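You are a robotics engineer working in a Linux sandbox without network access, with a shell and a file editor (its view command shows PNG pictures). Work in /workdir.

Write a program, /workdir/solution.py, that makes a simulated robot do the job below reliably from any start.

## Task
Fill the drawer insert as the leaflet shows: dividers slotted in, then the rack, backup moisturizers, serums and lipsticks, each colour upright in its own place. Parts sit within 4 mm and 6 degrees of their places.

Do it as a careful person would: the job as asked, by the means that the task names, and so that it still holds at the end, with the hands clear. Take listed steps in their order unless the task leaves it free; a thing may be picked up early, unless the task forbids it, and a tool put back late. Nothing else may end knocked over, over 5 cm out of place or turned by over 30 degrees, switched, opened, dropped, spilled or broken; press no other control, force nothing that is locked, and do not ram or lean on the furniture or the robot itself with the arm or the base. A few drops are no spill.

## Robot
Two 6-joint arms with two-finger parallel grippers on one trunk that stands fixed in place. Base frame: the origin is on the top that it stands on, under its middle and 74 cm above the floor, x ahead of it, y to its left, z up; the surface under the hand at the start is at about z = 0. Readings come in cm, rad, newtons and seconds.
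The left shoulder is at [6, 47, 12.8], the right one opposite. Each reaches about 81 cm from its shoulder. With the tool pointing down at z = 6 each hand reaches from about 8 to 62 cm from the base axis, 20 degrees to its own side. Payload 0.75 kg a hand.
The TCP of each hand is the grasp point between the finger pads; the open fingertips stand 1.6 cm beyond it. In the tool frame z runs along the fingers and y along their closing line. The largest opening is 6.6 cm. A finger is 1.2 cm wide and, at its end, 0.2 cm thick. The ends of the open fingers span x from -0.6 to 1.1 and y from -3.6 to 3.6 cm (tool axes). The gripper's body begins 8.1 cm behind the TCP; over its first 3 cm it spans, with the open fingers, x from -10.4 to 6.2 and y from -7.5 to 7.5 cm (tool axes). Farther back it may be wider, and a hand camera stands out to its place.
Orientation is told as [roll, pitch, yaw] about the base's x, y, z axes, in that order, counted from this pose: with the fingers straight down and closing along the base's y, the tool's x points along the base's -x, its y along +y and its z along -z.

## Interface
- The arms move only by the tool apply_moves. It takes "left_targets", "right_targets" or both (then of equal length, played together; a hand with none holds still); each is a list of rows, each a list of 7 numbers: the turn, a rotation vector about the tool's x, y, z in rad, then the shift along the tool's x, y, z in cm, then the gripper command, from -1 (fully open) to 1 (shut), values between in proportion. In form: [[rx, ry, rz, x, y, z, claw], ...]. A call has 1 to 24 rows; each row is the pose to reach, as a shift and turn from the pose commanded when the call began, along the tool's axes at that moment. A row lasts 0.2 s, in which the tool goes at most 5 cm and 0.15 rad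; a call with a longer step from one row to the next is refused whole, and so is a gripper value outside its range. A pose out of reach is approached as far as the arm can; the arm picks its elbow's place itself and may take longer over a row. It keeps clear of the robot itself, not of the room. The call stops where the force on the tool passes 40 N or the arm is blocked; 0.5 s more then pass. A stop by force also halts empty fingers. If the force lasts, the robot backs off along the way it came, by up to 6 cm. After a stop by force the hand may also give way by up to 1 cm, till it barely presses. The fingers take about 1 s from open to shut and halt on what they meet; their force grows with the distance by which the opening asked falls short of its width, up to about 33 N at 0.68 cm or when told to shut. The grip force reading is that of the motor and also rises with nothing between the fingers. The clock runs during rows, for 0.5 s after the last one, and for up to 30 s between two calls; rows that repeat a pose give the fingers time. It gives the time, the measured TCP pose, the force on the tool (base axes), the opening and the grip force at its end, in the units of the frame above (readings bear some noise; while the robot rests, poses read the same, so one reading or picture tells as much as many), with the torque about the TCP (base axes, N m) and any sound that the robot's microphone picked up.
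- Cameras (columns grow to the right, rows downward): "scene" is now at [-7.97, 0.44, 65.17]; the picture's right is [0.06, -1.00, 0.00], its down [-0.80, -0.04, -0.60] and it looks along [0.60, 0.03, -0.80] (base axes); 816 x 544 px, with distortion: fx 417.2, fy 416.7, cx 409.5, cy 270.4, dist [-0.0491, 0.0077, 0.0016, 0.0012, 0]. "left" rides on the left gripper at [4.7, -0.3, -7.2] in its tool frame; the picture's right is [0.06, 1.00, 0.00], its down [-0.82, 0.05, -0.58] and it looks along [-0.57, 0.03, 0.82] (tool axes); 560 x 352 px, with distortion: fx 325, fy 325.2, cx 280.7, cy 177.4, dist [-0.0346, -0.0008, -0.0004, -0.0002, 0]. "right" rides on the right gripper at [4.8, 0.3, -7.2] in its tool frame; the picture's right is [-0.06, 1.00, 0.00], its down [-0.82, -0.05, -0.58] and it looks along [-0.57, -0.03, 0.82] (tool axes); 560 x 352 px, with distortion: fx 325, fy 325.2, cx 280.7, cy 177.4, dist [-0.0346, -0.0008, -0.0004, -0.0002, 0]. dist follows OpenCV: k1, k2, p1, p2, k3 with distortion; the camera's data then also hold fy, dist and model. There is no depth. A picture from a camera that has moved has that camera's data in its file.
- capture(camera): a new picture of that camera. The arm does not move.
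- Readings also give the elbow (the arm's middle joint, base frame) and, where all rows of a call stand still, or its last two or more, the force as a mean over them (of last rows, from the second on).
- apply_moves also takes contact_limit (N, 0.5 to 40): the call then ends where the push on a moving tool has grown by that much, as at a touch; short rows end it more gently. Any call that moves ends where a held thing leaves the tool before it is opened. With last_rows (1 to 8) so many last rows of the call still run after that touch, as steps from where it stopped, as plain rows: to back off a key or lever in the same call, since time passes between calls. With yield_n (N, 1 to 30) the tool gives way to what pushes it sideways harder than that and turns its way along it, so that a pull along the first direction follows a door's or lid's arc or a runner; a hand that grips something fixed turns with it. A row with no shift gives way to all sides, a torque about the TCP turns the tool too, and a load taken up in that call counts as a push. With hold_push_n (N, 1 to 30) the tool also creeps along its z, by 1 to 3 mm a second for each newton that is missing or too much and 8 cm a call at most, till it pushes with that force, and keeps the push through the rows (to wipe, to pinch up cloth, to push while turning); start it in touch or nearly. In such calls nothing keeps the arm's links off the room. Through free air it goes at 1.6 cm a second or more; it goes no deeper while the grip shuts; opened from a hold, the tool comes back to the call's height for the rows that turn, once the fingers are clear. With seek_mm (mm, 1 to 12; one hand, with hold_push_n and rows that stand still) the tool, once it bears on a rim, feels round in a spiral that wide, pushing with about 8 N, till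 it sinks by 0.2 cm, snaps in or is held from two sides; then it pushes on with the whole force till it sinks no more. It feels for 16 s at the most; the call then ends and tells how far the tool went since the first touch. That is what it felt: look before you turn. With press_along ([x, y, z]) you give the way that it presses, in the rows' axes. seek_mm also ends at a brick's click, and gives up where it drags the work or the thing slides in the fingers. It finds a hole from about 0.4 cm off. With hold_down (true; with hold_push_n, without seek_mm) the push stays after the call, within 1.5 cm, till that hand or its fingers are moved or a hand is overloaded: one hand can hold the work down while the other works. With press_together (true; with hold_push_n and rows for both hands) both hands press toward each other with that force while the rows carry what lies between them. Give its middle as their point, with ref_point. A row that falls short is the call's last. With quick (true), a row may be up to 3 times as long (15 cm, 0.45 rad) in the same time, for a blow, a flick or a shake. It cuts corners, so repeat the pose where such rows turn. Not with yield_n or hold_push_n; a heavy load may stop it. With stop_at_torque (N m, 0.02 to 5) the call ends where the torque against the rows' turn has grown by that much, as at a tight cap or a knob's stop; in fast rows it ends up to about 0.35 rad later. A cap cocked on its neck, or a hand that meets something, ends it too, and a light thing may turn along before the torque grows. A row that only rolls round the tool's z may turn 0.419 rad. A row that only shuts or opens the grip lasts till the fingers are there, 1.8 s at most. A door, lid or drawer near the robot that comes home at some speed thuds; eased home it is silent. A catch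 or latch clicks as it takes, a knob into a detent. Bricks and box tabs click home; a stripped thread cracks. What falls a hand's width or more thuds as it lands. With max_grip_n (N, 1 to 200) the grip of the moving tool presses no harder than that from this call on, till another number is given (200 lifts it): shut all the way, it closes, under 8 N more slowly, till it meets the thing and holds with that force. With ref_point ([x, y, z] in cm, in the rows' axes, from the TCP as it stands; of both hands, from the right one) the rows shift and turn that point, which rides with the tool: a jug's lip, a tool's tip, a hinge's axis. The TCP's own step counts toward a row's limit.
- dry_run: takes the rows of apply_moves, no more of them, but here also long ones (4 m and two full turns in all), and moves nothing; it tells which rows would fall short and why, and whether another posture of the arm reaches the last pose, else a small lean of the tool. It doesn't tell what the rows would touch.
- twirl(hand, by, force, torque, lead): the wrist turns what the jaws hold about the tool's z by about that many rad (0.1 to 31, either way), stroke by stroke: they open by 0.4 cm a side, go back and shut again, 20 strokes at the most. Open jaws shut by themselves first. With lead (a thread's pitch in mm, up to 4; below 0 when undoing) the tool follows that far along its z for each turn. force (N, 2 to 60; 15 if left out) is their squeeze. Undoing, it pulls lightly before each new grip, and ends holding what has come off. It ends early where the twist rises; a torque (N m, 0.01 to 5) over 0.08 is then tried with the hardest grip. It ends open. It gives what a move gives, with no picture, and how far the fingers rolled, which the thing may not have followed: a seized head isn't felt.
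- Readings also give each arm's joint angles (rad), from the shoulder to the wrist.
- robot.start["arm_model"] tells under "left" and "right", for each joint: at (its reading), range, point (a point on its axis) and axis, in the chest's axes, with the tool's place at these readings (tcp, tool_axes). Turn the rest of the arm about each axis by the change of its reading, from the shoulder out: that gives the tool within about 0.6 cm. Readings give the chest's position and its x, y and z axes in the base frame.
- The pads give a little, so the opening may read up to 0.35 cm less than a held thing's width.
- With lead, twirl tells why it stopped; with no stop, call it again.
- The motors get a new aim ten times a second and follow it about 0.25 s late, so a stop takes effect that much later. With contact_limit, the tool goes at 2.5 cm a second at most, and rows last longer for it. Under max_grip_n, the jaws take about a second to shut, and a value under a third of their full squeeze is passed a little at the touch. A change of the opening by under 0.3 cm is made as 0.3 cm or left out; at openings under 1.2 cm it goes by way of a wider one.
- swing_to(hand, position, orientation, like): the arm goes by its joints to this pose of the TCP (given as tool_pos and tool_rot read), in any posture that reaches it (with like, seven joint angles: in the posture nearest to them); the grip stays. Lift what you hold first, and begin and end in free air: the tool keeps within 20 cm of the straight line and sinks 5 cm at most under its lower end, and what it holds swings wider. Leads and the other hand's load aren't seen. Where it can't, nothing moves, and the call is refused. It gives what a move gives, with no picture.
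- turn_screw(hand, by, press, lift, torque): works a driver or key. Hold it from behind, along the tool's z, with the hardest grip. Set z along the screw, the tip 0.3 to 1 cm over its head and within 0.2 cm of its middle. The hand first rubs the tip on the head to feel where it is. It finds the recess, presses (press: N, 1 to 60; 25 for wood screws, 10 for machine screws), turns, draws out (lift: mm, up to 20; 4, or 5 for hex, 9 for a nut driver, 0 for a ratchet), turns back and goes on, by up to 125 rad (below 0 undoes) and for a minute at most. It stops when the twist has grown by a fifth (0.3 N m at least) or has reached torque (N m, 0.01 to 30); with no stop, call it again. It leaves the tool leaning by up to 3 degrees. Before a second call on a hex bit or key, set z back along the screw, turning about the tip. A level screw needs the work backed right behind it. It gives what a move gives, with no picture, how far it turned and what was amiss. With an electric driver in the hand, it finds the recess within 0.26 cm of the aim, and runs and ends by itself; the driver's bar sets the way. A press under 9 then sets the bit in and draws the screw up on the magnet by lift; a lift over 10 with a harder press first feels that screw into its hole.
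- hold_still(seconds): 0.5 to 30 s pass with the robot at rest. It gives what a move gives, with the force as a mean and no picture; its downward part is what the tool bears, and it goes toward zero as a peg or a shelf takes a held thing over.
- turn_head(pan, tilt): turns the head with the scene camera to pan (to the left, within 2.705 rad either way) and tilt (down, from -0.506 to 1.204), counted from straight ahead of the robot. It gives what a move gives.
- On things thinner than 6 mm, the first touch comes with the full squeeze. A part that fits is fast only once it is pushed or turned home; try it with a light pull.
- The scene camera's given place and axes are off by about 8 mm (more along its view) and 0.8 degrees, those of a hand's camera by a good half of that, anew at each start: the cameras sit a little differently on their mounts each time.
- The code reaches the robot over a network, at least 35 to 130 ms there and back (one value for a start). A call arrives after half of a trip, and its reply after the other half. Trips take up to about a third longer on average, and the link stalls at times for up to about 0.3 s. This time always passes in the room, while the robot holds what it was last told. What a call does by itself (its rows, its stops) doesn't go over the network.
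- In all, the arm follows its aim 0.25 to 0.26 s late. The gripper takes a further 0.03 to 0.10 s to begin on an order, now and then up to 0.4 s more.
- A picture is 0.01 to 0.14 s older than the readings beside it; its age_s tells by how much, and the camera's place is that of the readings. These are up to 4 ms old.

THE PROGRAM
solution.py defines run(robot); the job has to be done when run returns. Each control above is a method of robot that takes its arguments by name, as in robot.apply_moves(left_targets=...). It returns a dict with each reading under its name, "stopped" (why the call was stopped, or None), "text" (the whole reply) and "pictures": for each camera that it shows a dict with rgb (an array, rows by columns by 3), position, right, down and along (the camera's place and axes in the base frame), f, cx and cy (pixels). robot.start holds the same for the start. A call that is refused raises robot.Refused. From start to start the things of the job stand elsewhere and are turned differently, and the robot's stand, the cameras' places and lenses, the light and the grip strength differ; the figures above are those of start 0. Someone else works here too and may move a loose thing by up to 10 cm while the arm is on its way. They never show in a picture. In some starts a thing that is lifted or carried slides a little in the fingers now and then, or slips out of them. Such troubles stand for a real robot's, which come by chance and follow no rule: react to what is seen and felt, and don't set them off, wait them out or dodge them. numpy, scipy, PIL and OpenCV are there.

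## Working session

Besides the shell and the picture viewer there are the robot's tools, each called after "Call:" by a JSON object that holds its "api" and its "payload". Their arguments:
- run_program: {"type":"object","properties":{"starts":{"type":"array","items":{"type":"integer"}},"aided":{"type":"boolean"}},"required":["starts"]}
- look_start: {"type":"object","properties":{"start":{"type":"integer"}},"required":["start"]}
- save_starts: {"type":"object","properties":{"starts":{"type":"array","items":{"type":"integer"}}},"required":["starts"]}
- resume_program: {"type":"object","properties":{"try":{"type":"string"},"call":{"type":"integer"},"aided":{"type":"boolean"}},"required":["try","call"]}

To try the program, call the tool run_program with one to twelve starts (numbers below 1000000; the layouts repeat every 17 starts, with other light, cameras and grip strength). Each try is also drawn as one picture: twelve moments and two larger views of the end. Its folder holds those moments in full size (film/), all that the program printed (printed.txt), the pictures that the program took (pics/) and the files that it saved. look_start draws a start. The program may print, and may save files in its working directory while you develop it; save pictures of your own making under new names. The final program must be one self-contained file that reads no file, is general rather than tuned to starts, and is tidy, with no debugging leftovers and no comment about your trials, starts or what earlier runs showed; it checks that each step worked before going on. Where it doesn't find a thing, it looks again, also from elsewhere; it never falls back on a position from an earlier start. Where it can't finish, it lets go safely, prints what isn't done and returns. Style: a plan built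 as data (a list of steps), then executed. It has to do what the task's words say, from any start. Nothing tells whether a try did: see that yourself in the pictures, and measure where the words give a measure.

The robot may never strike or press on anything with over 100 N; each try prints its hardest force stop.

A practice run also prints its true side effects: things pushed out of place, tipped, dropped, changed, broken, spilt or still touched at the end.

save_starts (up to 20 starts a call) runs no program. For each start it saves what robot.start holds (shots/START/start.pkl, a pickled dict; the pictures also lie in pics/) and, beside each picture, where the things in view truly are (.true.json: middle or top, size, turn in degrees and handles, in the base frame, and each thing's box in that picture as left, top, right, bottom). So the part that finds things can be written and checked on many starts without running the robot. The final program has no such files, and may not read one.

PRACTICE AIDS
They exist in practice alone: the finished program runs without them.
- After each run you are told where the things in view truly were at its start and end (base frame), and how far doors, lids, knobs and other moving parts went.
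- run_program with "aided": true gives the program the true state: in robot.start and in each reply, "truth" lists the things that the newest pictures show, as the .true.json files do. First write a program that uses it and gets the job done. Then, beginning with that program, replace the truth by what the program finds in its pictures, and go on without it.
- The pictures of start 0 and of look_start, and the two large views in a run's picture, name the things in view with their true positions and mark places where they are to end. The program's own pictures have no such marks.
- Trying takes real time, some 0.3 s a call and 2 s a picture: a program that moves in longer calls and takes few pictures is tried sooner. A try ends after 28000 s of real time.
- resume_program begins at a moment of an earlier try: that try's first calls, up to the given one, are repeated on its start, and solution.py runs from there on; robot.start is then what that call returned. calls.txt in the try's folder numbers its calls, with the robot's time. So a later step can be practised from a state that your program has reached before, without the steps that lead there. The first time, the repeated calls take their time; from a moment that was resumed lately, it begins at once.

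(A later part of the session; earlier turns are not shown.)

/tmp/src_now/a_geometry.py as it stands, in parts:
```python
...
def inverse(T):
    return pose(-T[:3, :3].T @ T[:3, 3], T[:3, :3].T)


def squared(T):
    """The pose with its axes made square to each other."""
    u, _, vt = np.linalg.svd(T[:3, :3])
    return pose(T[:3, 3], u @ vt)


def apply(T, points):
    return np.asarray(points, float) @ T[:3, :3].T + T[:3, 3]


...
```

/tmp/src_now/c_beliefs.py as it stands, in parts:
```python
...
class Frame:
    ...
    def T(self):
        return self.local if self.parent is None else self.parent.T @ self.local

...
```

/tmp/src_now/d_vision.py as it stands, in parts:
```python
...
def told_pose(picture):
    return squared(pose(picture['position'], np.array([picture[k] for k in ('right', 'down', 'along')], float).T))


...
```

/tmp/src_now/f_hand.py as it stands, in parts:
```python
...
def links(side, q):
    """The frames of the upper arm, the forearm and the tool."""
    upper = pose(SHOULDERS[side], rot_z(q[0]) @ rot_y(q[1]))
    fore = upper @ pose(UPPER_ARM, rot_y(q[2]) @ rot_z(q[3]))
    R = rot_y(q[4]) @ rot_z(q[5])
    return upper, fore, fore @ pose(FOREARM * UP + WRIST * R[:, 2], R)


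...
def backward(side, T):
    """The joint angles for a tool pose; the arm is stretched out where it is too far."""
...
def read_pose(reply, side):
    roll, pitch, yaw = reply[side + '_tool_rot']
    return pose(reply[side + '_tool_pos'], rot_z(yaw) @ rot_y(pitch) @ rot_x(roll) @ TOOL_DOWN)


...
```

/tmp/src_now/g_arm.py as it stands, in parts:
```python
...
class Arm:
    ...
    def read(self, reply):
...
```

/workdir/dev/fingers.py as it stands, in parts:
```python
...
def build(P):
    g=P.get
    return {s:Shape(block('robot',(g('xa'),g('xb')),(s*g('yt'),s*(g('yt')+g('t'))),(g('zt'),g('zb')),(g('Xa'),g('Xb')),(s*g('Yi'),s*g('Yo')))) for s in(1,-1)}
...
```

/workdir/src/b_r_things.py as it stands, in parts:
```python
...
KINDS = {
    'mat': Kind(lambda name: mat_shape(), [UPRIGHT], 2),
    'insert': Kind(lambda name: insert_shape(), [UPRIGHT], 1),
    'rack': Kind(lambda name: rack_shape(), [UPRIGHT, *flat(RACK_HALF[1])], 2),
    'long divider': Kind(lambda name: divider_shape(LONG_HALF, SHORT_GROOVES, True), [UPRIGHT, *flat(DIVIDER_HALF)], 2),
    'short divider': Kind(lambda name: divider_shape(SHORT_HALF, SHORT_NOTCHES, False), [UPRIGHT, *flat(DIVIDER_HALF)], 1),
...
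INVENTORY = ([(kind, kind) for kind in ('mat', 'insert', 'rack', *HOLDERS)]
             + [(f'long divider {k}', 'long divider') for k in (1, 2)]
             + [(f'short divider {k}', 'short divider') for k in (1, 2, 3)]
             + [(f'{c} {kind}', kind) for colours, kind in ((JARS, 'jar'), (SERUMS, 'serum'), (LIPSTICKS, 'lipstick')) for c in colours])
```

```bash
cd /workdir; export OMP_NUM_THREADS=1; sed -n 60,81p src/b_parts.py; cat > dev/t59.py <<'E'
exec(open('/workdir/dev/lib.py').read())
d='/workdir/runs/037_start406/pics/'
st=pickle.load(open('/workdir/shots/0/start.pkl','rb'))
mount=inverse(read_pose(st,'left'))@told_pose(st['pictures']['left'])
fs=sorted(glob.glob(d+'*left.json'),key=lambda f:int(os.path.basename(f).split('_')[0]))
for f in fs:
    n=int(os.path.basename(f).split('_')[0])
    p=json.load(open(f));T=told_pose({k:np.array(v) if isinstance(v,list) else v for k,v in p.items()})@inverse(mount)
    q=backward('left',squared(T));u,fo,_=links('left',q)
    if fo[1,3]>42: print(n,T[:3,3],q,'elbow',fo[:3,3])
E
python3 dev/t59.py; ls runs/037_start406/film
```

```text
            for x in (holder.bars, -holder.bars) for span in zip(ends[::2], ends[1::2])]
    dividers = [block('divider', (-holder.length, holder.length), (y - DIVIDER_HALF, y + DIVIDER_HALF), (0.0, DIVIDER_HEIGHT))
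                for y in holder.slots]
    return Shape(*bars, *dividers * filled)


def mat_shape():
    x, y = MAT_HALF
    return Shape(block('mat', (-x, x), (-y, y), (MAT_HEIGHT - 0.1, MAT_HEIGHT)))


# The work place, from the middle of the mat: the table, the leaflet and the bin behind it, and a wall to the left.
TABLE = Shape(block('table', (-41.0, 37.0), (-60.5, 57.5), (-3.0, 0.0)))
FURNITURE = [Shape(block('unknown', (17.1, 39.0), (6.5, 53.5), (0.0, 28.0), (30.0, 39.0))),
             Shape(block('unknown', (20.6, 42.0), (-63.5, -25.5), (0.0, 13.0), (17.6, 44.0), (-65.5, -21.5)))]
WALL = 58.0
WORK_AREA = np.array([[1.0, -70.0], [64.0, 66.0]])

# The camera's stand and the feet of the arms.
FEET = [Shape(cone('stand', (0.0, 1.5), 5.6), block('stand', (-3.0, 3.5), (-3.2, 3.2), (1.5, 45.0), (-14.0, -8.0)))]
FEET += [Shape(cone('robot', (0.0, 1.2), 11.2, x=6.0, y=y), cone('robot', (1.2, 16.0), 6.3, x=6.0, y=y),
               block('robot', (-13.0, 0.0), (y - 5.5, y + 5.5), (0.0, 9.0))) for y in (47.0, -47.0)]
24 [33.624 25.919 19.099] [-0.555 -0.144  1.878 -0.179  1.24   0.941] elbow [ 7.34  46.17  43.345]
27 [38.107 34.087 20.477] [-0.388 -0.039  1.695  0.01   1.489  0.984] elbow [10.43  45.189 43.009]
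31 [28.243 38.775 27.48 ] [-0.268 -0.223  1.686 -0.111  1.951 -0.304] elbow [ 5.21  47.217 43.374]
372 [19.695 11.951 14.44 ] [-1.372 -0.118  2.073  0.442  0.865 -0.906] elbow [ 6.473 44.654 43.292]
379 [19.67  12.    14.261] [-1.373 -0.115  2.076  0.443  0.863 -0.907] elbow [ 6.485 44.585 43.286]
384 [19.637 12.022 14.196] [-1.374 -0.115  2.078  0.444  0.863 -0.908] elbow [ 6.486 44.567 43.285]
388 [19.636 12.023 14.173] [-1.374 -0.114  2.078  0.444  0.863 -0.907] elbow [ 6.489 44.55  43.283]
394 [19.625 12.023 14.151] [-1.374 -0.114  2.078  0.445  0.863 -0.908] elbow [ 6.49  44.539 43.282]
400 [28.861 43.085 12.819] [-0.733 -0.308  2.402  0.697  1.312 -2.067] elbow [ 3.46  49.289 43.194]
404 [28.817 43.019  8.609] [-0.732 -0.213  2.482  0.732  1.17  -2.185] elbow [ 5.609 47.352 43.381]
410 [28.891 43.236 10.531] [-0.713 -0.264  2.443  0.7    1.23  -2.079] elbow [ 4.435 48.354 43.315]
469 [37.871 31.975 13.065] [-0.491 -0.178  2.15   0.123  0.813 -0.279] elbow [ 6.475 46.746 43.381]
473 [37.73  31.785  8.61 ] [-0.502 -0.099  2.23   0.155  0.67  -0.326] elbow [ 8.597 45.576 43.242]
478 [37.825 31.956 10.585] [-0.497 -0.133  2.19   0.143  0.745 -0.295] elbow [ 7.688 46.085 43.325]
506 [45.999 28.112 12.691] [-0.429  0.203  1.661 -0.03   1.095  0.21 ] elbow [16.794 42.06  40.988]
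725 [15.831 33.693 12.488] [-0.803 -0.357  2.328 -0.109  1.495 -0.625] elbow [ 2.588 50.532 42.988]
730 [15.892 33.613  4.614] [-0.791 -0.158  2.466 -0.128  1.192 -0.597] elbow [ 6.808 46.183 43.364]
735 [15.632 33.103  6.811] [-0.809 -0.222  2.432 -0.137  1.273 -0.618] elbow [ 5.441 47.586 43.375]
739 [15.67  29.379  3.642] [-0.709 -0.291  2.634 -0.491  0.85  -1.57 ] elbow [ 3.8   48.888 43.248]
744 [15.773 29.301  2.144] [-0.691 -0.227  2.655 -0.551  0.788 -1.483] elbow [ 5.277 47.598 43.371]
750 [16.499 29.002  7.692] [-0.677 -0.387  2.545 -0.454  1.018 -1.622] elbow [ 1.472 50.636 42.829]
816 [44.054 40.101 12.601] [-0.191  0.033  1.889  0.027  1.04  -0.091] elbow [12.827 45.678 42.584]
821 [44.051 40.039  8.235] [-0.198  0.09   1.977  0.044  0.891 -0.117] elbow [14.464 45.298 42.141]
826 [43.903 40.037 10.319] [-0.197  0.056  1.943  0.037  0.96  -0.104] elbow [13.478 45.504 42.419]
963 [28.286 28.179 17.54 ] [-0.465 -0.436  2.255 -0.416  1.007  1.07 ] elbow [-0.495 50.261 42.509]
968 [28.248 28.192 17.39 ] [-0.465 -0.434  2.259 -0.417  1.005  1.071] elbow [-0.455 50.238 42.521]
972 [28.243 28.195 17.332] [-0.465 -0.433  2.259 -0.418  1.005  1.071] elbow [-0.421 50.22  42.53 ]
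976 [28.241 28.185 17.3  ] [-0.465 -0.432  2.26  -0.418  1.004  1.071] elbow [-0.4   50.211 42.535]
982 [28.239 28.185 17.28 ] [-0.465 -0.432  2.26  -0.419  1.004  1.071] elbow [-0.39  50.205 42.538]
1004 [28.227 28.164 17.262] [-0.466 -0.432  2.261 -0.419  1.003  1.071] elbow [-0.382 50.207 42.54 ]
1012 [28.225 28.164 17.261] [-0.466 -0.432  2.261 -0.419  1.003  1.071] elbow [-0.38  50.206 42.54 ]
1016 [28.225 28.163 17.261] [-0.466 -0.432  2.261 -0.419  1.003  1.071] elbow [-0.38  50.206 42.54 ]
1020 [28.225 28.163 17.261] [-0.466 -0.432  2.261 -0.419  1.003  1.071] elbow [-0.38  50.206 42.54 ]
1026 [28.224 28.163 17.251] [-0.466 -0.431  2.261 -0.419  1.003  1.072] elbow [-0.377 50.204 42.541]
1045 [28.223 28.163 17.251] [-0.466 -0.431  2.261 -0.419  1.003  1.072] elbow [-0.377 50.204 42.541]
1050 [28.222 28.163 17.251] [-0.466 -0.431  2.261 -0.419  1.003  1.072] elbow [-0.377 50.204 42.541]
1055 [28.222 28.153 17.251] [-0.466 -0.431  2.261 -0.419  1.003  1.072] elbow [-0.372 50.205 42.542]
1059 [28.221 28.152 17.251] [-0.466 -0.431  2.261 -0.419  1.003  1.072] elbow [-0.371 50.205 42.542]
1065 [28.221 28.152 17.251] [-0.466 -0.431  2.261 -0.419  1.003  1.072] elbow [-0.372 50.205 42.542]
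1084 [28.22  28.152 17.251] [-0.466 -0.431  2.261 -0.419  1.003  1.072] elbow [-0.372 50.205 42.542]
1091 [28.22  28.162 17.251] [-0.466 -0.431  2.261 -0.419  1.003  1.072] elbow [-0.378 50.205 42.541]
1097 [28.22  28.162 17.251] [-0.466 -0.432  2.261 -0.419  1.003  1.072] elbow [-0.378 50.205 42.541]
1101 [28.22  28.162 17.251] [-0.466 -0.432  2.261 -0.419  1.003  1.072] elbow [-0.378 50.205 42.541]
1105 [28.219 28.162 17.251] [-0.466 -0.432  2.261 -0.419  1.003  1.072] elbow [-0.378 50.205 42.541]
1109 [28.219 28.162 17.251] [-0.466 -0.432  2.261 -0.419  1.003  1.072] elbow [-0.378 50.205 42.541]
1113 [28.219 28.162 17.251] [-0.466 -0.432  2.261 -0.419  1.003  1.072] elbow [-0.378 50.205 42.541]
1119 [28.219 28.162 17.251] [-0.466 -0.432  2.261 -0.419  1.003  1.072] elbow [-0.379 50.206 42.54 ]
1137 [28.219 28.162 17.251] [-0.466 -0.432  2.261 -0.419  1.003  1.072] elbow [-0.379 50.206 42.541]
1142 [28.219 28.162 17.251] [-0.466 -0.432  2.261 -0.419  1.003  1.072] elbow [-0.379 50.206 42.541]
1146 [28.218 28.161 17.251] [-0.466 -0.432  2.261 -0.419  1.003  1.073] elbow [-0.379 50.206 42.54 ]
1150 [28.218 28.161 17.251] [-0.466 -0.432  2.261 -0.419  1.003  1.073] elbow [-0.379 50.206 42.54 ]
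1156 [28.218 28.161 17.251] [-0.466 -0.432  2.261 -0.419  1.003  1.073] elbow [-0.379 50.206 42.54 ]
00_0s.png
01_1026s.png
02_1157s.png
03_1321s.png
04_1441s.png
05_1514s.png
06_1548s.png
07_1597s.png
08_1661s.png
09_1697s.png
10_1717s.png
11_1772s.png
```

```bash
cd /workdir; cat runs/008_start15/printed.txt | tail -5; cat runs/008_start4/printed.txt | tail -5
```

```text
    arm.follow(route(world, arm, rest_joints(arm)), learn=0.7)
    ~~~~~~~~~~^^^^^^^^^^^^^^^^^^^^^^^^^^^^^^^^^^^^^^^^^^^^^^^^
  File "solution.py", line 1155, in follow
    raise Trouble(f'the {self.side} arm was stopped: {stopped}')
<run_path>.Trouble: the left arm was stopped: stopped in row 7 (left hand): the arm was blocked; the commanded pose is now the measured one
    arm.follow(route(world, arm, rest_joints(arm)), learn=0.7)
    ~~~~~~~~~~^^^^^^^^^^^^^^^^^^^^^^^^^^^^^^^^^^^^^^^^^^^^^^^^
  File "solution.py", line 1155, in follow
    raise Trouble(f'the {self.side} arm was stopped: {stopped}')
<run_path>.Trouble: the left arm was stopped: stopped in row 2 (left hand): the arm was blocked (upper arm on something outside); the commanded pose is now the measured one
41:Run 019 (12 starts): fails 83,56 (short divider won't go in + no place to set down), 55 (long divider pulled out/insert dragged), 67 (serum by wall), 58 slow (serum by foot).
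```

```bash
cd /workdir; export OMP_NUM_THREADS=1; sed -i 's/if fo\[1,3\]>42:/if 680<n<830:/' dev/t59.py; python3 dev/t59.py; ls runs/037_start406/pics | grep png | awk -F_ '$1>690 && $1<800' | tr '\n' ' '; echo; awk '$1>520 && $1<600 && $4!="dry_run"' runs/037_start406/calls.txt | tr '\n' ';'
```

```text
725 [15.831 33.693 12.488] [-0.803 -0.357  2.328 -0.109  1.495 -0.625] elbow [ 2.588 50.532 42.988]
730 [15.892 33.613  4.614] [-0.791 -0.158  2.466 -0.128  1.192 -0.597] elbow [ 6.808 46.183 43.364]
735 [15.632 33.103  6.811] [-0.809 -0.222  2.432 -0.137  1.273 -0.618] elbow [ 5.441 47.586 43.375]
739 [15.67  29.379  3.642] [-0.709 -0.291  2.634 -0.491  0.85  -1.57 ] elbow [ 3.8   48.888 43.248]
744 [15.773 29.301  2.144] [-0.691 -0.227  2.655 -0.551  0.788 -1.483] elbow [ 5.277 47.598 43.371]
750 [16.499 29.002  7.692] [-0.677 -0.387  2.545 -0.454  1.018 -1.622] elbow [ 1.472 50.636 42.829]
774 [14.746 26.432 12.364] [-1.429  0.023  2.062  0.294  1.675 -2.668] elbow [ 6.936 40.432 42.657]
778 [14.845 26.348  4.85 ] [-1.426  0.178  2.16   0.297  1.426 -2.741] elbow [ 7.608 35.951 41.274]
784 [14.743 26.137  7.562] [-1.43   0.103  2.136  0.292  1.498 -2.7  ] elbow [ 7.263 38.084 42.03 ]
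790 [37.926 -7.954  9.623] [-1.282  0.902  0.83   0.921  1.221  1.717] elbow [13.758 20.904 26.737]
795 [37.942 -8.212  9.243] [-1.284  0.907  0.838  0.936  1.203  1.701] elbow [13.726 20.814 26.587]
800 [38.13  -8.194  8.375] [-1.279  0.92   0.84   0.934  1.193  1.694] elbow [13.889 20.687 26.249]
804 [38.032 -8.208  6.135] [-1.281  0.947  0.864  0.951  1.167  1.65 ] elbow [13.938 20.332 25.499]
810 [38.023 -8.305 11.813] [-1.283  0.895  0.776  0.915  1.249  1.771] elbow [13.697 20.988 26.927]
816 [44.054 40.101 12.601] [-0.191  0.033  1.889  0.027  1.04  -0.091] elbow [12.827 45.678 42.584]
821 [44.051 40.039  8.235] [-0.198  0.09   1.977  0.044  0.891 -0.117] elbow [14.464 45.298 42.141]
826 [43.903 40.037 10.319] [-0.197  0.056  1.943  0.037  0.96  -0.104] elbow [13.478 45.504 42.419]
725_left.png 726_scene.png 730_left.png 731_scene.png 735_left.png 736_scene.png 739_left.png 740_right.png 741_scene.png 744_left.png 745_right.png 746_scene.png 750_left.png 751_right.png 752_scene.png 774_left.png 775_scene.png 778_left.png 779_scene.png 784_left.png 785_scene.png 790_left.png 791_right.png 792_scene.png 795_left.png 796_right.png 797_scene.png 
521 922.5 s capture;522 922.7 s capture;524 930.7 s apply_moves;525 930.8 s capture;526 931.0 s capture;527 932.9 s apply_moves;528 935.3 s apply_moves;529 935.4 s capture;530 935.6 s capture;531 938.2 s apply_moves;532 939.5 s apply_moves;533 941.4 s apply_moves;534 941.5 s capture;535 941.6 s capture;537 945.7 s apply_moves;538 947.6 s capture;539 947.8 s capture;540 947.9 s capture;541 953.1 s apply_moves;542 955.5 s apply_moves;543 955.6 s capture;544 955.8 s capture;545 955.9 s capture;546 961.1 s apply_moves;547 961.3 s capture;548 961.4 s capture;549 961.5 s capture;550 967.1 s apply_moves;551 967.2 s capture;552 967.4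 s capture;553 967.5 s capture;554 971.5 s apply_moves;555 973.4 s apply_moves;556 974.4 s apply_moves;557 974.6 s capture;558 974.7 s capture;559 974.9 s capture;
```

```bash
cd /workdir; cat src/k_a_places.py src/k_grasps.py
```

```text
# ----------------------------------------------------------------------------
# Where the leaflet puts the parts
# ----------------------------------------------------------------------------

CELLS = (10.65, 3.55, -3.55, -10.65)
LONG_ROWS, SHORT_ROW, JAR_ROW, SERUM_ROW, RACK_ROW = (2.81, -3.18), 2.74, 6.25, -0.16, -6.85
ACROSS = rot_z(np.pi / 2)


class Place(namedtuple('Place', 'base seat entry')):
    """A thing's pose in the frame of a base, and the height above it at which the thing first meets walls."""

    def at(self, rise):
        return self.base.T @ shifted(self.seat, rise * UP)


def in_insert(world, x, y, R=None):
    return Place(world.insert, pose((x, y, SEAT), R), RIM - SEAT)


def in_rack(world, hole):
    return Place(world.rack, pose((hole * HOLE_PITCH, 0.0, HOLE_FLOOR)), RACK_HEIGHT - HOLE_FLOOR)


def in_holder(world, kind):
    """The slots for a divider: in both bars of its own holder, and for a short one also in either bar of the long holder."""
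    places = []
    for name, holder in HOLDERS.items():
        if world.things[name].found and (kind == holder.holds or kind == 'short divider'):
            middles = (0.0,) if kind == holder.holds else (holder.bars, -holder.bars)
            places += [Place(world.things[name], pose((x, y, 0.0), rot_z(yaw)), HOLDER_HEIGHT)
                       for x, y, yaw in product(middles, holder.slots, (0.0, np.pi)[:3 - KINDS[kind].turns])]
    return places


def on_mat(world, T):
    return Place(world.mat, inverse(world.mat.T) @ T, 0.0)


def is_free(world, thing, place):
    others = cKDTree(world.skins([thing, place.base]))
    return others.query(apply(place.at(0.0), thing.shape.skin(0.6)), distance_upper_bound=1.0)[0].min() > 0.6
# ----------------------------------------------------------------------------
# Choosing an arm and a grasp
# ----------------------------------------------------------------------------

# The thing's width, the opening to approach with, how far the tips pass a spot, the spots (x, z),
# how far above its seat the thing is let go, how much a leaning hand hinders fitting it,
# the turns about its length from a grasp from above, and by how much the tips may graze what it lies on.
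Grip = namedtuple('Grip', 'width opening depth spots drop fuss rolls graze', defaults=(0.0, 0.0, (0.0,), 0.0))
GRIPS = {
    'long divider': Grip(2 * DIVIDER_HALF, 1.8, 0.7, ((-1.2, 1.6), (1.2, 1.6)), fuss=8.0),
    'short divider': Grip(2 * DIVIDER_HALF, 1.8, 0.7, ((-2.6, 1.7), (-1.9, 1.7), (2.4, 1.7), (3.2, 1.7)), fuss=40.0),
    'rack': Grip(2 * RACK_HALF[1], 6.2, 0.6, ((0.0, 3.4), (0.0, 3.6)), drop=0.6),
    'jar': Grip(5.4, FULL_GAP, 0.7, ((0.0, 3.95), (0.0, 4.25)), drop=0.05),
    'serum': Grip(3.58, 5.0, 0.7, ((0.0, 4.1),), graze=0.3),
    'lipstick': Grip(1.84, 3.2, 0.35, ((0.0, 5.2),), drop=0.1, graze=0.3),
}
SIDES = (-np.pi / 2, np.pi / 2)
FALLEN_GRIPS = {
    'long divider': Grip(DIVIDER_HEIGHT, 4.2, 0.22, ((-3.5, 1.4), (3.5, 1.4)), rolls=SIDES, graze=0.5),
    'short divider': Grip(DIVIDER_HEIGHT, 4.2, 0.22, ((-3.0, 1.4), (3.0, 1.4)), rolls=SIDES, graze=0.5),
    'rack': Grip(RACK_HEIGHT, 5.8, 0.3, ((-2.6, 2.05), (2.6, 2.05)), rolls=SIDES),
}
# How far the fingers may lean from a thing's axis. Round things may also be grasped lying, if need be by the foot.
LEANS = np.radians([0, 10, 20, 30, 38, 45])
ROUND_LEANS = np.r_[LEANS, np.radians([52, 60, 90, 110, 125])]
FOOT_SPOT, FOOT_LEANS = (0.0, 1.8), np.radians([110, 125])
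STEEPEST_LEAN, STEEPEST_ROLL = 1.06, 0.8
ROUND_SPINS = np.radians(np.arange(0, 360, 22.5))
LYING_SPINS = np.radians([side + roll for side in (0, 180) for roll in (-28, -15, -8, 8, 15, 28)])
LIFT = 4.5
LEAST_CLEARANCE = 0.2
MOVE_COST = 4.0
FEW_SPOTS, MANY_SPOTS = 3, 10
BARRED_AROUND = np.array([2.0, 2.0, 2.0, 0.45, 0.45, 0.45])

# A hold is a grasp on a thing at one place. T is the thing's pose, turned to whichever of its like sides suits.
Hold = namedtuple('Hold', 'cost T')
# A move without a place takes a fallen thing up, to be passed to the other hand.
Move = namedtuple('Move', 'cost arm grip grasp start place', defaults=(None,) * 5)
NO_MOVE = Move(np.inf)


@cache
def grasps(thing, grip):
    """Poses of the tool in the thing's frame at which the thing stays clear of the palm."""
    palm, turns = cKDTree(PALM.skin(0.6)), KINDS[thing.kind].turns
    ways = list(product(grip.spots, LEANS if turns else ROUND_LEANS)) + [(FOOT_SPOT, lean) for lean in FOOT_LEANS if not turns]
    poses = [pose((x, 0, z), rot_x(roll) @ rot_z(flip) @ rot_y(signed) @ TOOL_DOWN) @ pose(grip.depth * UP - TIP[:3, 3])
             for ((x, z), lean), roll, flip in product(ways, grip.rolls, (0.0, np.pi) if turns == 1 else (0.0,))
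             for signed in sorted({-lean, lean})]
    return [G for G in poses if palm.query(apply(inverse(G), thing.shape.skin(0.6)))[0].min() > 0.8]


def like_poses(thing, T):
    """The poses that can't be told from this one. The first pose of a round thing has its y level."""
    turns = KINDS[thing.kind].turns
    spins = (0.0, np.pi)[:turns] or ROUND_SPINS
    if not turns and T[2, 2] < 0.99:
        T, spins = T @ pose(R=rot_z(np.arctan2(T[2, 1], T[2, 0]))), np.r_[spins, LYING_SPINS]
    return [T @ pose(R=rot_z(a)) for a in spins]


def effort(world, arm, tool, distance):
    """How awkward it is for an arm to come to a pose from this far away."""
    q, away = arm.solve(tool), arm.solve(withdrawn(tool, distance))
    if not (reachable(world, arm, q, 0.08) and reachable(world, arm, away, 0.05)):
        return np.inf
    return 8 * max(0.0, 1.0 - away[2]) ** 2 + 8 * max(0.0, 0.3 - leeway(q)) ** 2 + 0.12 * (q[5] ** 2 + q[3] ** 2)


@cache
def own_body():
    return cKDTree(np.concatenate([shape.skin(1.0) for shape in FEET]))


class Planner:
    """Finds the cheapest way to bring a thing to a goal, if need be by way of places where it is set down."""

    def __init__(self, world, thing, ignored=(), grip=None):
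        self.world, self.thing, self.obstacles = world, thing, Obstacles(world, [thing, *ignored])
        holders = [arm for arm in world.arms.values() if arm.load is thing and not grip]
        self.grip = holders[0].grip if holders else grip or (FALLEN_GRIPS if thing.fallen else GRIPS)[thing.kind]
        self.grasps = [inverse(thing.local)] if holders else grasps(thing, self.grip)
        self.keys = list(product(holders or world.arms.values(), range(len(self.grasps))))
        self.skin, self._holds = hand_skin(self.grip.opening), {}

    def strain(self, arm, tool):
        """How awkward a pose is for an arm, and how like the poses that it has failed to reach."""
        lean, roll = angle_between(tool[:3, 2], -UP), abs(tool[2, 1])
        likeness = [max(0.0, 1 - norm(offset(tool, T) / BARRED_AROUND)) for other, T in self.world.barred if other is arm]
        if lean > STEEPEST_LEAN or roll > np.sin(STEEPEST_ROLL) or max(likeness, default=0.0) > 0.8:
            return np.inf
        return (lean / 0.6) ** 2 + 12 * roll + 30 * sum(likeness) + effort(self.world, arm, tool, LIFT)

    def crowding(self, tool):
        """How near the open hand comes to anything else."""
        points = apply(tool, self.skin) + np.outer(self.skin[:, 2] > 0, self.grip.graze * UP)
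        low = points[points[:, 2] < 4.0]
        heights = np.r_[low[:, 2] - self.world.ground(low[:, :2]), 9.0]
        clearance = self.obstacles.clearance(points, 1.2)
        if min(clearance, heights.min()) < LEAST_CLEARANCE:
            return np.inf
        return 5 * (1.2 - clearance) ** 2 + 0.3 * (5.0 - self.obstacles.fixture_clearance(points[::4], 5.0)) ** 2

    def squeeze(self, arm, tool):
        """Near its own body, the robot is asked whether the hand may go there, with some room to spare or without."""
        body, palm = own_body(), apply(tool, PALM.middle)
        if body.query(apply(tool, self.skin[::4]), distance_upper_bound=6.0)[0].min() > 6.0:
            return 0.0
        for cost, spare in ((0.0, 0.6), (3.0, 0.0)):
            q = arm.solve(shifted(tool, spare * unit(body.data[body.query(palm)[1]] - palm)))
            question = arm, *np.round(q / 0.01)
            if question not in self.world.asked:
                self.world.asked[question] = arm.can_follow(arm.sweep(raised(arm, q, TALLEST))[::3] + descent(arm, q))
            if self.world.asked[question]:
                return cost
        return np.inf

    def hold(self, T, key):
        if (T.tobytes(), key) not in self._holds:
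            arm, grasp = key[0], self.grasps[key[1]]
            best = Hold(np.inf, None)
            for strain, like in sorted(((self.strain(arm, like @ grasp), like) for like in like_poses(self.thing, T)), key=lambda x: x[0]):
                if strain >= best.cost:
                    break
                cost = strain + self.crowding(like @ grasp)
                if cost < best.cost:
                    best = cheapest([best, Hold(cost + self.squeeze(arm, like @ grasp), like)])
            self._holds[T.tobytes(), key] = best
        return self._holds[T.tobytes(), key]

    def move(self, start, place):
        """The best way to do it with one grasp. A thing in hand has no start."""
        best, goal = NO_MOVE, place.at(self.grip.drop)
        for key in self.keys:
            there, grasp = self.hold(goal, key), self.grasps[key[1]]
            cost = MOVE_COST + there.cost + (place.base is self.world.insert) * self.grip.fuss * angle_between(grasp[:3, 2], -UP) ** 2
            if cost < best.cost:
                here = Hold(0.0, None) if start is None else self.hold(start, key)
                if cost + here.cost < best.cost:
                    turned = place._replace(seat=place.seat @ inverse(goal) @ there.T)
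                    best = Move(cost + here.cost, key[0], self.grip, grasp, here.T, turned)
        return best

    def first_move(self, place):
        """The first move of the cheapest way, with the cost of the whole way."""
        if self.thing.fallen:
            best = self._to_meeting()
        else:
            best = self._by_way_of(stops(self.world, self.thing, FEW_SPOTS), place)
            if not best.arm and any(self.hold(self.thing.T, key).cost < np.inf for key in self.keys):
                best = self._by_way_of(stops(self.world, self.thing, MANY_SPOTS), place)
        note('MOVE', self.thing.name, best.cost, best.arm and (best.arm.side, best.grasp[:3, 3], best.place and best.place.at(0)[:3, 3]))  #DBG
        return best

    def _to_meeting(self):
        best, meetings = NO_MOVE, Meetings(self.world, self.thing)
        for arm, k in self.keys:
            hold = self.hold(self.thing.T, (arm, k))
            if hold.cost < best.cost:
                cost = hold.cost + meetings.best(arm, self.grasps[k])[0]
                best = cheapest([best, Move(cost, arm, self.grip, self.grasps[k], hold.T)])
        return best

    def _by_way_of(self, groups, place):
        best, onward = self.move(self.thing.T, place), [(0.0, place)]
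        for moves, group in enumerate(groups, 2):
            if best.cost < moves * (MOVE_COST + 0.5):
                break
            group = [(min(cost + self.move(stop.at(0.0), then).cost for cost, then in onward), stop) for stop in group]
            for cost, stop in sorted(group, key=lambda pair: pair[0]):
                if cost + MOVE_COST < best.cost:
                    move = self.move(self.thing.T, stop)
                    best = cheapest([best, move._replace(cost=cost + move.cost)])
                    onward.append((cost, stop))
        return best


# Where a fallen thing is held for the other hand, rolled halfway up, and from how far that hand comes.
MEETINGS = [pose((x, 0.0, 17.0), rot_z(yaw + flip) @ rot_x(roll))
            for x, yaw, flip, roll in product((20.0, 28.0), (-0.5, 0.0, 0.5), (0.0, np.pi), (-np.pi / 4, np.pi / 4))]
STANDOFF = 11.0


class Meetings:
    """Finds how a thing that is held by its top and bottom is best passed to the other hand, to be set down upright."""

    def __init__(self, world, thing):
        self.world, self.planner = world, Planner(world, thing, grip=GRIPS[thing.kind])
        self.skin, self.places = hand_skin(FALLEN_GRIPS[thing.kind].opening), next(stops(world, thing, FEW_SPOTS))

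    def best(self, giver, given):
        """The cost, the thing's pose and the taker's grasp."""
        world, planner, taker = self.world, self.planner, self.world.other(giver)
        hand, giving = cKDTree(apply(given, self.skin)), [effort(world, giver, T @ given, LIFT) for T in MEETINGS]
        choices = [(np.inf, None, None)]
        for k, grasp in enumerate(planner.grasps):
            room = hand.query(apply(grasp, planner.skin), distance_upper_bound=3.0)[0].min(initial=3.0)
            if room > 1.0:
                onward = min([np.inf] + [planner.hold(place.at(planner.grip.drop), (taker, k)).cost for place in self.places])
                choices += [((3.0 - room) ** 2 + onward + cost + effort(world, taker, T @ grasp, STANDOFF), T, grasp)
                            for cost, T in zip(giving, MEETINGS) if cost + onward < np.inf]
        return min(choices, key=lambda choice: choice[0])


def cheapest(moves):
    return min(moves, key=lambda move: move.cost, default=NO_MOVE)


def free_spots(world, thing, R, count, away_from=None):
    """Level places for a thing that is turned so, with room around them, where both arms reach."""
    grid = np.array(list(product(np.arange(13.0, 34.0, 1.5), np.arange(-25.0, 40.0, 1.5))))
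    outline = (thing.shape.skin(2.0) - thing.shape.middle) @ R.T
    outline[:, :2] += 0.8 * unit(outline[:, :2])
    points = (grid[:, None] + outline[:, :2]).reshape(-1, 2)
    levels = world.ground(points).reshape(len(grid), -1)
    others = np.concatenate([world.skins([thing])] + [apply(T, shape.skin(1.0)) for shape, T in world.fixtures()])
    room = cKDTree(others[:, :2]).query(points, distance_upper_bound=6.0)[0].reshape(len(grid), -1).min(1)
    merit = np.minimum(room, 5.0) - 0.08 * np.hypot(grid[:, 0] - 22.0, grid[:, 1])
    merit[(np.ptp(levels, axis=1) > 0.05) | (levels[:, 0] > 1.3 * MAT_HEIGHT) | (room < 0.7)] = -np.inf
    if away_from is not None:
        merit[np.linalg.norm(grid - away_from[:2], axis=1) < 12.0] = -np.inf
    for _ in range(count):
        best = int(np.argmax(merit))
        if merit[best] > -np.inf:
            yield on_mat(world, pose(np.r_[grid[best], levels[best, 0] - outline[:, 2].min()], R) @ pose(-thing.shape.middle))
        merit[np.linalg.norm(grid - grid[best], axis=1) < 17.0 / np.sqrt(count)] = -np.inf


def stops(world, thing, count, away_from=None):
    """Where a thing may be set down on its way: upright, and before that lying with its foot away from a shoulder."""
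    if thing.kind.endswith('divider'):
        yield [place for place in in_holder(world, thing.kind) if is_free(world, thing, place)]
    else:
        yield list(free_spots(world, thing, ACROSS, count, away_from))
    if not KINDS[thing.kind].turns:
        lying_down = KINDS[thing.kind].stances[1].R
        yield [place for shoulder in SHOULDERS.values()
               for place in free_spots(world, thing, rot_z(heading(shoulder - [22.0, 0.0, 0.0])) @ lying_down, count, away_from)]


def last_resorts(world, thing):
    """Where a held thing may be put in any way at all: as it would rest, or else as it hangs."""
    for Rs in ([stance.R for stance in KINDS[thing.kind].stances], [thing.T[:3, :3]]):
        yield [place for R, yaw in product(Rs, np.arange(8) * np.pi / 4) for place in free_spots(world, thing, rot_z(yaw) @ R, 2)]
```

```bash
cd /workdir; cat src/j_survey.py src/b_r_things.py; grep -n "raised(\|descent(\|off_wall(" src/*.py; cat dev/build.py; sed -n 1,98p src/c_beliefs.py
```

```text
# ----------------------------------------------------------------------------
# Getting to know the arms and the table
# ----------------------------------------------------------------------------

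# The head's pan and tilt for one try after another, and the least support that each hand must then see for the insert.
HEAD_AIMS = (((0.0, 0.95), 0.62), ((0.1, 0.85), 0.55), ((-0.1, 1.05), 0.4))
ROUGHLY_SEEN = spread(0.25, 0.006)

# Views for the left arm, mirrored for the right one: (distance, tilt, turn) and (x, y) of what is looked at.
INSERT_VIEWS = ((32.0, 0.6, 0.0), (32.0, 0.7, 0.7), (34.0, 0.85, -0.5))
TABLE_VIEWS = (((42.0, 22.0), (32.0, 0.6, -0.7)), ((36.0, 40.0), (36.0, 0.3, 0.3)), ((20.0, 14.0), (36.0, 0.5, 0.0)))
FURTHER_VIEWS = (((40.0, 46.0), (30.0, 0.25, -0.8)), ((26.0, 30.0), (30.0, 0.2, 1.0)), ((14.0, 24.0), (30.0, 0.3, 0.0)),
                 ((46.0, 14.0), (30.0, 0.3, 0.3)))
CLOSE_VIEWS = ((24.0, 0.3, 0.6), (26.0, 0.6, -0.6))
INSPECTION_VIEW = (32.0, 0.6, -0.6)


def nearby(world, thing):
    return [t for t in world.known([world.mat]) if norm(t.middle - thing.middle) < 4.0 + t.shape.radius]


def look_from(world, arm, target, how):
    """Takes a picture of a point with the hand's camera, if the arm can."""
    distance, tilt, turn = how
    for q in islice(viewpoints(world, arm, target, distance, tilt, turn * arm.sign), 3):
        try:
            travel(world, arm, q)
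        except OutOfReach:
            continue
        return world.look(arm.side)
    return []


def look_around(world, arm, stations):
    views = []
    for (x, y), how in stations:
        views += look_from(world, arm, (x, y * arm.sign, 2.0), how)
    rest(world, arm)
    return views


def free_arms(world):
    return [arm for arm in world.arms.values() if arm.load is None]


def look_closely(world, point):
    """Pictures of a point from several sides, by the nearest free hand that can take them."""
    for arm in sorted(free_arms(world), key=lambda arm: norm(SHOULDERS[arm.side] - point)):
        views = [view for how in CLOSE_VIEWS for view in look_from(world, arm, point, how)]
        if views:
            return views
    return []


def look_over(world):
    """A picture from the head with both arms out of the way."""
    for arm in world.arms.values():
        rest(world, arm)
    return world.look('scene')


def confirm(world, thing, views):
    """Fits a thing to close views. Tells whether it is about where it was believed to be."""
    guesses = [(thing.T, spread(0.15, 0.01)), (thing.T, spread((0.6, 0.6, 0.2), min(0.1, 0.6 / thing.shape.radius)))]
    there = world.weigh(views, thing, nearby(world, thing), guesses) > GOOD_SUPPORT
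    if there and (thing.fallen or KINDS[thing.kind].turns == 1) and not thing.placed:
        world.check_way_round(thing, views)
    return there


def search(world, things):
    """Looks for things: where they were, then where the head seems to see them, and then all around."""
    views = []
    for thing in things:
        if thing.found:
            views = look_closely(world, thing.middle)
            thing.found = bool(views) and confirm(world, thing, views)
    for stations in ((), TABLE_VIEWS, FURTHER_VIEWS):
        missing = [thing for thing in things if not thing.found]
        if missing:
            world.unexplored = True
            around = [view for arm in free_arms(world) for view in look_around(world, arm, stations)]
            world.find(missing, (around or views) + look_over(world), askew=True)
            for thing in world.known():
                if thing in missing:
                    views = look_closely(world, thing.middle) + world.look('scene')
                    if not confirm(world, thing, views):
                        world.find([thing], views, askew=True)
    world.unexplored = not all(thing.found for thing in world.things.values())
    for thing in things:
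        thing.doubted = False


def fit_either_way(world, views):
    """Fits the insert to close views both ways round, which the head can hardly tell apart, and keeps the better."""
    before, insert, results = world.beliefs.save(), world.insert, []
    for turn in (0.0, np.pi):
        world.beliefs.restore(before)
        insert.put(insert.T @ pose(R=rot_z(turn)))
        world.fit(views, [insert], 4, 12)
        results.append((np.sum(world.support(views, insert) - LEAST_SUPPORT), world.beliefs.save()))
    note('SEARCH', 'WAY', 'either', [round(result[0]) for result in results])  #DBG
    world.beliefs.restore(max(results, key=lambda result: result[0])[1])


def calibrate(world, arm):
    """Learns where the camera sits on the hand from the fingers, and where the arm truly is from the insert."""
    seen = []
    for how in INSERT_VIEWS:
        views = look_from(world, arm, world.insert.middle + SHOULDERS[arm.side] * [0.0, 0.1, 0.0], how)
        if views and not seen:
            for gap in (4.3, 2.3, FULL_GAP):
                arm.set_gap(gap)
                views = world.look(arm.side)
                world.fit(views, arm.fingers.values())
            fit_either_way(world, views)
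        elif views:
            world.fit(views, [world.insert], 4, 3)
        note('SEARCH', 'CALIBRATE', arm.side, world.support(views, world.insert).mean(), arm.joints.local)  #DBG
        seen += views
    return seen


def level_insert(world):
    """Takes in that the insert lies flat on the mat, unless it is seen to be propped up."""
    insert = world.insert
    flat = pose(np.r_[insert.T[:2, 3], MAT_HEIGHT], rot_z(heading(insert.T[:3, 0])))
    miss = offset(flat, insert.T)[2:5]
    note('SEARCH', 'LEVEL', miss, np.sqrt(np.diag(world.beliefs.doubt(insert))[2:5]))  #DBG
    if norm(miss[1:]) < 0.02:
        world.beliefs.observe(insert.jacobian()[2:5], miss, np.diag([0.04, 0.003, 0.003]) ** 2)


def take_bearings(world):
    """Finds the insert and calibrates the arms, afresh with another aim of the head if the pictures disagree.

    Returns the hands' views of the insert, and those of the table."""
    blank = world.beliefs.save()
    for (pan, tilt), least in HEAD_AIMS:
        world.forget(blank)
        world.aim_head(pan, tilt)
        if not world.find([world.mat, world.insert], look_over(world)):
            world.insert.loosen(ROUGHLY_SEEN)
            close, views = [], []
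            for arm in world.arms.values():
                close += calibrate(world, arm)
                views += look_around(world, arm, TABLE_VIEWS)
            world.check_way_round(world.insert, close)
            note('SEARCH', 'BEARINGS', np.array([world.support([view], world.insert).mean() for view in close]), world.support(close, world.insert).mean())  #DBG
            supports = [world.support([view for view in close if view.camera == side], world.insert) for side in world.arms]
            if min((each.mean() for each in supports if len(each)), default=0.0) > least:
                return close, views
    raise Trouble('the insert on its mat is not to be seen')


def survey(world):
    close, views = take_bearings(world)
    level_insert(world)
    views += world.look('scene')
    world.fit(views, [world.insert], tries=3)
    world.fit_mat(views, world.mat.T)
    world.find([thing for thing in world.things.values() if not thing.found], views)
    for thing in world.known():
        if thing.kind.endswith('divider'):
            world.fit(close, [thing])
        if thing.kind == 'short divider':
            world.check_way_round(thing, close + views)
    checkpoint(world, 'survey')  #DBG
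    search(world, [thing for thing in world.things.values() if thing.doubted or not thing.found])
# A stance is a way to rest on a level surface: the turn from upright, and the origin's height.
Stance = namedtuple('Stance', 'R lift')
UPRIGHT = Stance(np.eye(3), 0.0)


def lying(radius):
    return Stance(rot_y(np.pi / 2), radius)


def flat(half):
    return [Stance(rot_x(s * np.pi / 2), half) for s in (1, -1)]


# build makes the shape from a name; turns counts the yaws that look alike (0 for round things).
Kind = namedtuple('Kind', 'build stances turns')
KINDS = {
    'mat': Kind(lambda name: mat_shape(), [UPRIGHT], 2),
    'insert': Kind(lambda name: insert_shape(), [UPRIGHT], 1),
    'rack': Kind(lambda name: rack_shape(), [UPRIGHT, *flat(RACK_HALF[1])], 2),
    'long divider': Kind(lambda name: divider_shape(LONG_HALF, SHORT_GROOVES, True), [UPRIGHT, *flat(DIVIDER_HALF)], 2),
    'short divider': Kind(lambda name: divider_shape(SHORT_HALF, SHORT_NOTCHES, False), [UPRIGHT, *flat(DIVIDER_HALF)], 1),
    'long holder': Kind(lambda name: holder_shape(HOLDERS[name]), [UPRIGHT], 2),
    'short holder': Kind(lambda name: holder_shape(HOLDERS[name]), [UPRIGHT], 2),
    'jar': Kind(jar_shape, [UPRIGHT, lying(2.7)], 0),
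    'serum': Kind(serum_shape, [UPRIGHT, lying(1.79)], 0),
    'lipstick': Kind(lipstick_shape, [UPRIGHT, lying(0.92)], 0),
}

# The leaflet's colours, from left to right.
JARS = ('white', 'blue', 'pink', 'green')
SERUMS = ('brown', 'black', 'yellow', 'teal')
LIPSTICKS = ('red', 'pink', 'orange', 'purple', 'black')

# The names and kinds of all things, large ones first.
INVENTORY = ([(kind, kind) for kind in ('mat', 'insert', 'rack', *HOLDERS)]
             + [(f'long divider {k}', 'long divider') for k in (1, 2)]
             + [(f'short divider {k}', 'short divider') for k in (1, 2, 3)]
             + [(f'{c} {kind}', kind) for colours, kind in ((JARS, 'jar'), (SERUMS, 'serum'), (LIPSTICKS, 'lipstick')) for c in colours])
src/i_motion.py:41:def off_wall(world, arm, q):
src/i_motion.py:49:def raised(arm, q, rise):
src/i_motion.py:58:def descent(arm, q):
src/i_motion.py:60:    return [raised(arm, q, 4.5), raised(arm, q, 2.5), q + RUN_UP, q + RUN_UP / 2, q]
src/i_motion.py:84:    swept = [off_wall(world, arm, q) for q in arm.sweep(end, start)]
src/i_motion.py:108:        return [q] + [off_wall(world, arm, raised(arm, q, rise * t)) for t in eased(int(rise / 3.0 + 2.0)) if rise > 0.5]
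src/k_grasps.py:114:                self.world.asked[question] = arm.can_follow(arm.sweep(raised(arm, q, TALLEST))[::3] + descent(arm, q))
src/l_b_skills.py:69:        travel(world, arm, raised(arm, q, rise), descent(arm, q))
src/l_b_skills.py:197:        corridor = [raised(arm, above, 3.0), above, arm.solve(self.tool(-self.place.entry))]
src/l_b_skills.py:283:    travel(world, arm, raised(arm, arm.solve(tool), HOVER), [arm.solve(tool), arm.solve(end)])
src/m_plan.py:18:        arm.follow([raised(arm, arm.q, LIFT * share) for share in eased(6)])
src/m_plan.py:43:        path.append(raised(arm, path[-1], -0.5))
"""build.py [final | experiment.py]"""
import glob,sys,ast
s=''.join(open(f).read().rstrip('\n')+'\n\n\n' for f in sorted(glob.glob('/workdir/src/*.py'))).rstrip('\n')+'\n'
if sys.argv[1:]==['final']: s=''.join(l for l in s.splitlines(True) if not l.rstrip().endswith('#DBG'))
else: s+=''.join('\n'+open(f).read() for f in sys.argv[1:])+'\n'+open('/workdir/dev/debug.py').read()
ast.parse(s);open('/workdir/solution.py','w').write(s);print(len(s.splitlines()),'lines')
# ----------------------------------------------------------------------------
# Uncertain frames: arms, cameras and things share one covariance
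# ----------------------------------------------------------------------------


class Beliefs:
    def __init__(self):
        self.frames, self.cov = [], np.zeros((0, 0))

    def enrol(self, frame):
        self.frames.append(frame)
        self.cov = np.pad(self.cov, (0, 6))
        return slice(len(self.cov) - 6, len(self.cov))

    def correct(self, change):
        for frame in self.frames:
            if change[frame.slot].any():
                frame.correct(change[frame.slot])

    def observe(self, J, miss, noise):
        """Takes in that J times the change of the states is miss, give or take noise (a covariance)."""
        gain = self.cov @ J.T @ np.linalg.inv(J @ self.cov @ J.T + noise)
        self.cov = self.cov - gain @ J @ self.cov
        self.cov = (self.cov + self.cov.T) / 2
        self.correct(gain @ miss)

    def save(self):
        return self.cov.copy(), [(frame.parent, frame.local) for frame in self.frames]

    def restore(self, saved):
        self.cov = saved[0].copy()
        for frame, (parent, local) in zip(self.frames, saved[1]):
            frame.parent, frame.local = parent, local

    def doubt(self, frame, base=None):
        """The covariance of a frame's pose, in the base axes, as seen from another frame."""
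        J = frame.jacobian()
        if base is not None:
            J = J - lever(frame.T[:3, 3] - base.T[:3, 3]) @ base.jacobian()
        return J @ self.cov @ J.T


class Frame:
    """A pose relative to a parent frame. Its state is a nudge in the parent's axes."""

    def __init__(self, beliefs, parent=None, local=None, doubt=None, shape=None):
        self.beliefs, self.parent, self.shape = beliefs, parent, shape
        self.local = pose() if local is None else local
        self.slot = beliefs.enrol(self)
        if doubt is not None:
            self.loosen(doubt)

    @property
    def T(self):
        return self.local if self.parent is None else self.parent.T @ self.local

    def correct(self, change):
        self.local = nudged(self.local, change)

    def _inherited(self, parent):
        if parent is None:
            return np.zeros((6, len(self.beliefs.cov))), np.eye(6)
        T = parent.T
        return lever(self.T[:3, 3] - T[:3, 3]) @ parent.jacobian(), np.kron(np.eye(2), T[:3, :3])

    def jacobian(self):
        """How the frame is nudged in the base axes by the states of all frames."""
        J, axes = self._inherited(self.parent)
        J[:, self.slot] += axes
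        return J

    def loosen(self, doubt):
        self.beliefs.cov[self.slot, self.slot] += doubt

    def fade(self, kept, doubt):
        """Keeps only a share of what is known, and draws the rest anew from doubt."""
        cov = self.beliefs.cov
        cov[self.slot] *= kept
        cov[:, self.slot] *= kept
        self.loosen((1 - kept ** 2) * doubt)

    def reset(self, local, doubt, parent=None):
        self.parent, self.local = parent, local
        self.fade(0.0, doubt)

    def unpin(self, guess, doubt):
        """Takes back a guess of the place on the table. It came from the cameras, so it says nothing about them."""
        self.beliefs.observe(self.jacobian()[:2], (guess - self.T)[:2, 3], -1.03 * doubt[:2, :2])

    def attach(self, parent):
        """From now on the frame rides with this parent, or rests if there is none."""
        inherited, axes = self._inherited(parent)
        change = np.eye(len(self.beliefs.cov))
        change[self.slot] = axes.T @ (self.jacobian() - inherited)
        self.beliefs.cov = change @ self.beliefs.cov @ change.T
        self.local, self.parent = squared(self.T if parent is None else inverse(parent.T) @ self.T), parent
```

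```bash
cd /workdir; export OMP_NUM_THREADS=1; cat > /tmp/a.py <<'E'
exec(open('/workdir/dev/lib.py').read())
L=pickle.load(open('/workdir/dev/cache/layouts.pkl','rb'))
print(sorted(L))
names=list(L[0][2])
print(names)
for n in names:
    if 'divider' in n and n[-1] in '23': continue
    kind=dict(INVENTORY)[n];sh=KINDS[kind].build(n)
    print(n,' '.join('(%.0f,%.0f%s)'%(*apply(L[k][2][n],sh.middle)[:2],'' if L[k][2][n][2,2]>.9 else 'L') for k in sorted(L) if n in L[k][2]))
E
python3 /tmp/a.py
```

```text
[0, 1, 2, 3, 4, 5, 6, 7, 8, 9, 10, 11, 12, 13, 14, 15, 16]
['mat', 'insert', 'rack', 'white jar', 'blue jar', 'pink jar', 'green jar', 'long holder', 'short holder', 'long divider 1', 'long divider 2', 'short divider 1', 'short divider 2', 'short divider 3', 'brown serum', 'black serum', 'yellow serum', 'teal serum', 'red lipstick', 'pink lipstick', 'orange lipstick', 'purple lipstick', 'black lipstick']
mat (36,5) (35,5) (35,5) (36,5) (35,1) (36,5) (36,5) (36,5) (35,5) (36,5) (36,5) (35,6) (36,5) (36,5) (35,5) (35,1) (35,6)
insert (40,5) (39,5) (39,6) (40,5) (39,1) (40,6) (40,5) (40,6) (39,6) (40,5) (40,5) (36,5) (39,7) (39,5) (39,5) (38,3) (39,6)
rack (35,-38) (36,-35) (36,-34) (28,-37) (37,-39) (37,-34) (36,-35) (35,-38) (31,-41) (36,-38) (37,-34) (37,-34) (37,-35) (37,-34) (39,-42) (21,-33) (33,-38)
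white jar (36,30) (38,27) (22,49) (24,47) (37,23) (29,49) (38,27) (38,28) (44,30) (38,27) (38,28) (38,28) (36,43) (24,49) (38,27) (38,23) (36,34)
blue jar (36,39) (36,46) (44,49) (38,30) (28,44) (40,38) (45,43) (47,37) (46,37) (45,40) (32,51) (46,49) (38,30) (45,48) (45,45) (46,29) (40,47)
pink jar (42,48) (37,37) (40,38) (42,47) (41,44) (20,44) (33,39) (27,46) (37,37) (46,49) (38,37) (37,37) (25,47) (46,40) (24,49) (37,32) (46,30)
green jar (24,45) (47,27) (46,28) (41,37) (46,23) (47,28) (45,32) (45,46) (41,47) (47,27) (47,27) (26,49) (46,47) (45,30) (47,27) (29,43) (45,38)
long holder (24,5) (23,5) (23,5) (23,5) (23,1) (23,6) (23,5) (24,6) (23,6) (24,5) (23,5) (23,6) (24,5) (23,5) (23,5) (23,1) (23,6)
short holder (44,-18) (43,-18) (43,-17) (43,-18) (43,-22) (44,-17) (43,-18) (44,-17) (43,-17) (44,-18) (44,-18) (44,-17) (44,-18) (43,-18) (43,-18) (43,-22) (44,-17)
long divider 1 (26,5) (25,5) (24,5) (25,5) (25,1) (25,6) (25,5) (26,6) (25,6) (25,5) (25,5) (22,6) (25,5) (25,5) (25,5) (25,1) (25,6)
short divider 1 (44,-21) (43,-21) (43,-21) (43,-22) (43,-26) (44,-14) (43,-22) (44,-21) (43,-14) (43,-15) (44,-21) (44,-14) (44,-21) (43,-14) (43,-14) (43,-26) (44,-21)
brown serum (12,31L) (24,35) (29,41) (14,26L) (23,36) (29,39) (12,27L) (14,36L) (27,37) (22,27) (13,29L) (21,28) (11,12) (29,33) (20,37) (10,14) (19,43)
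black serum (30,25) (29,25) (36,26) (44,25) (29,21) (29,26) (30,25) (30,26) (34,26) (29,26) (29,25) (29,26) (46,26) (27,27) (29,25) (29,21) (26,26)
yellow serum (35,49) (46,47) (35,49) (32,44) (35,32) (39,46) (39,48) (37,45) (24,49) (38,46) (23,49) (35,48) (39,55L) (38,41) (32,38) (44,40) (20,56L)
teal serum (22,39) (11,24) (19,40) (16,18) (22,22) (20,30) (25,37) (14,24L) (12,17) (27,43) (8,12) (20,41) (21,32) (20,28) (12,23L) (12,34L) (13,29L)
red lipstick (13,-1) (15,9) (24,-26) (25,-22) (16,-14) (25,-26) (20,-12) (17,-2) (14,6L) (16,-8) (16,1) (15,-7L) (9,4) (15,-20L) (9,8) (15,-11L) (13,0)
pink lipstick (28,-18) (29,-27) (28,-17) (36,-24) (34,-47) (30,-40) (34,-28) (38,-26) (37,-23) (37,-24) (32,-41) (38,-23) (23,-28) (30,-20) (30,-38) (40,-46) (21,-29)
orange lipstick (32,-11) (31,-15) (31,-17) (26,-12) (28,-19) (29,-11) (30,-15) (27,-13) (25,-13) (26,-13) (32,-12) (29,-15) (33,-12) (31,-12) (32,-13) (39,-14) (26,-14)
purple lipstick (36,-23) (25,-27) (44,-42) (20,-30) (37,-33) (37,-38) (27,-27) (30,-29) (33,-27) (32,-30) (33,-28) (29,-41) (39,-41) (34,-24) (24,-28) (26,-47) (26,-31)
black lipstick (31,-25) (31,-42) (34,-25) (36,-30) (27,-43) (34,-23) (34,-43L) (16,-29L) (28,-19) (26,-28) (32,-20) (31,-23) (28,-28) (23,-41) (31,-28) (38,-29) (25,-27)
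```

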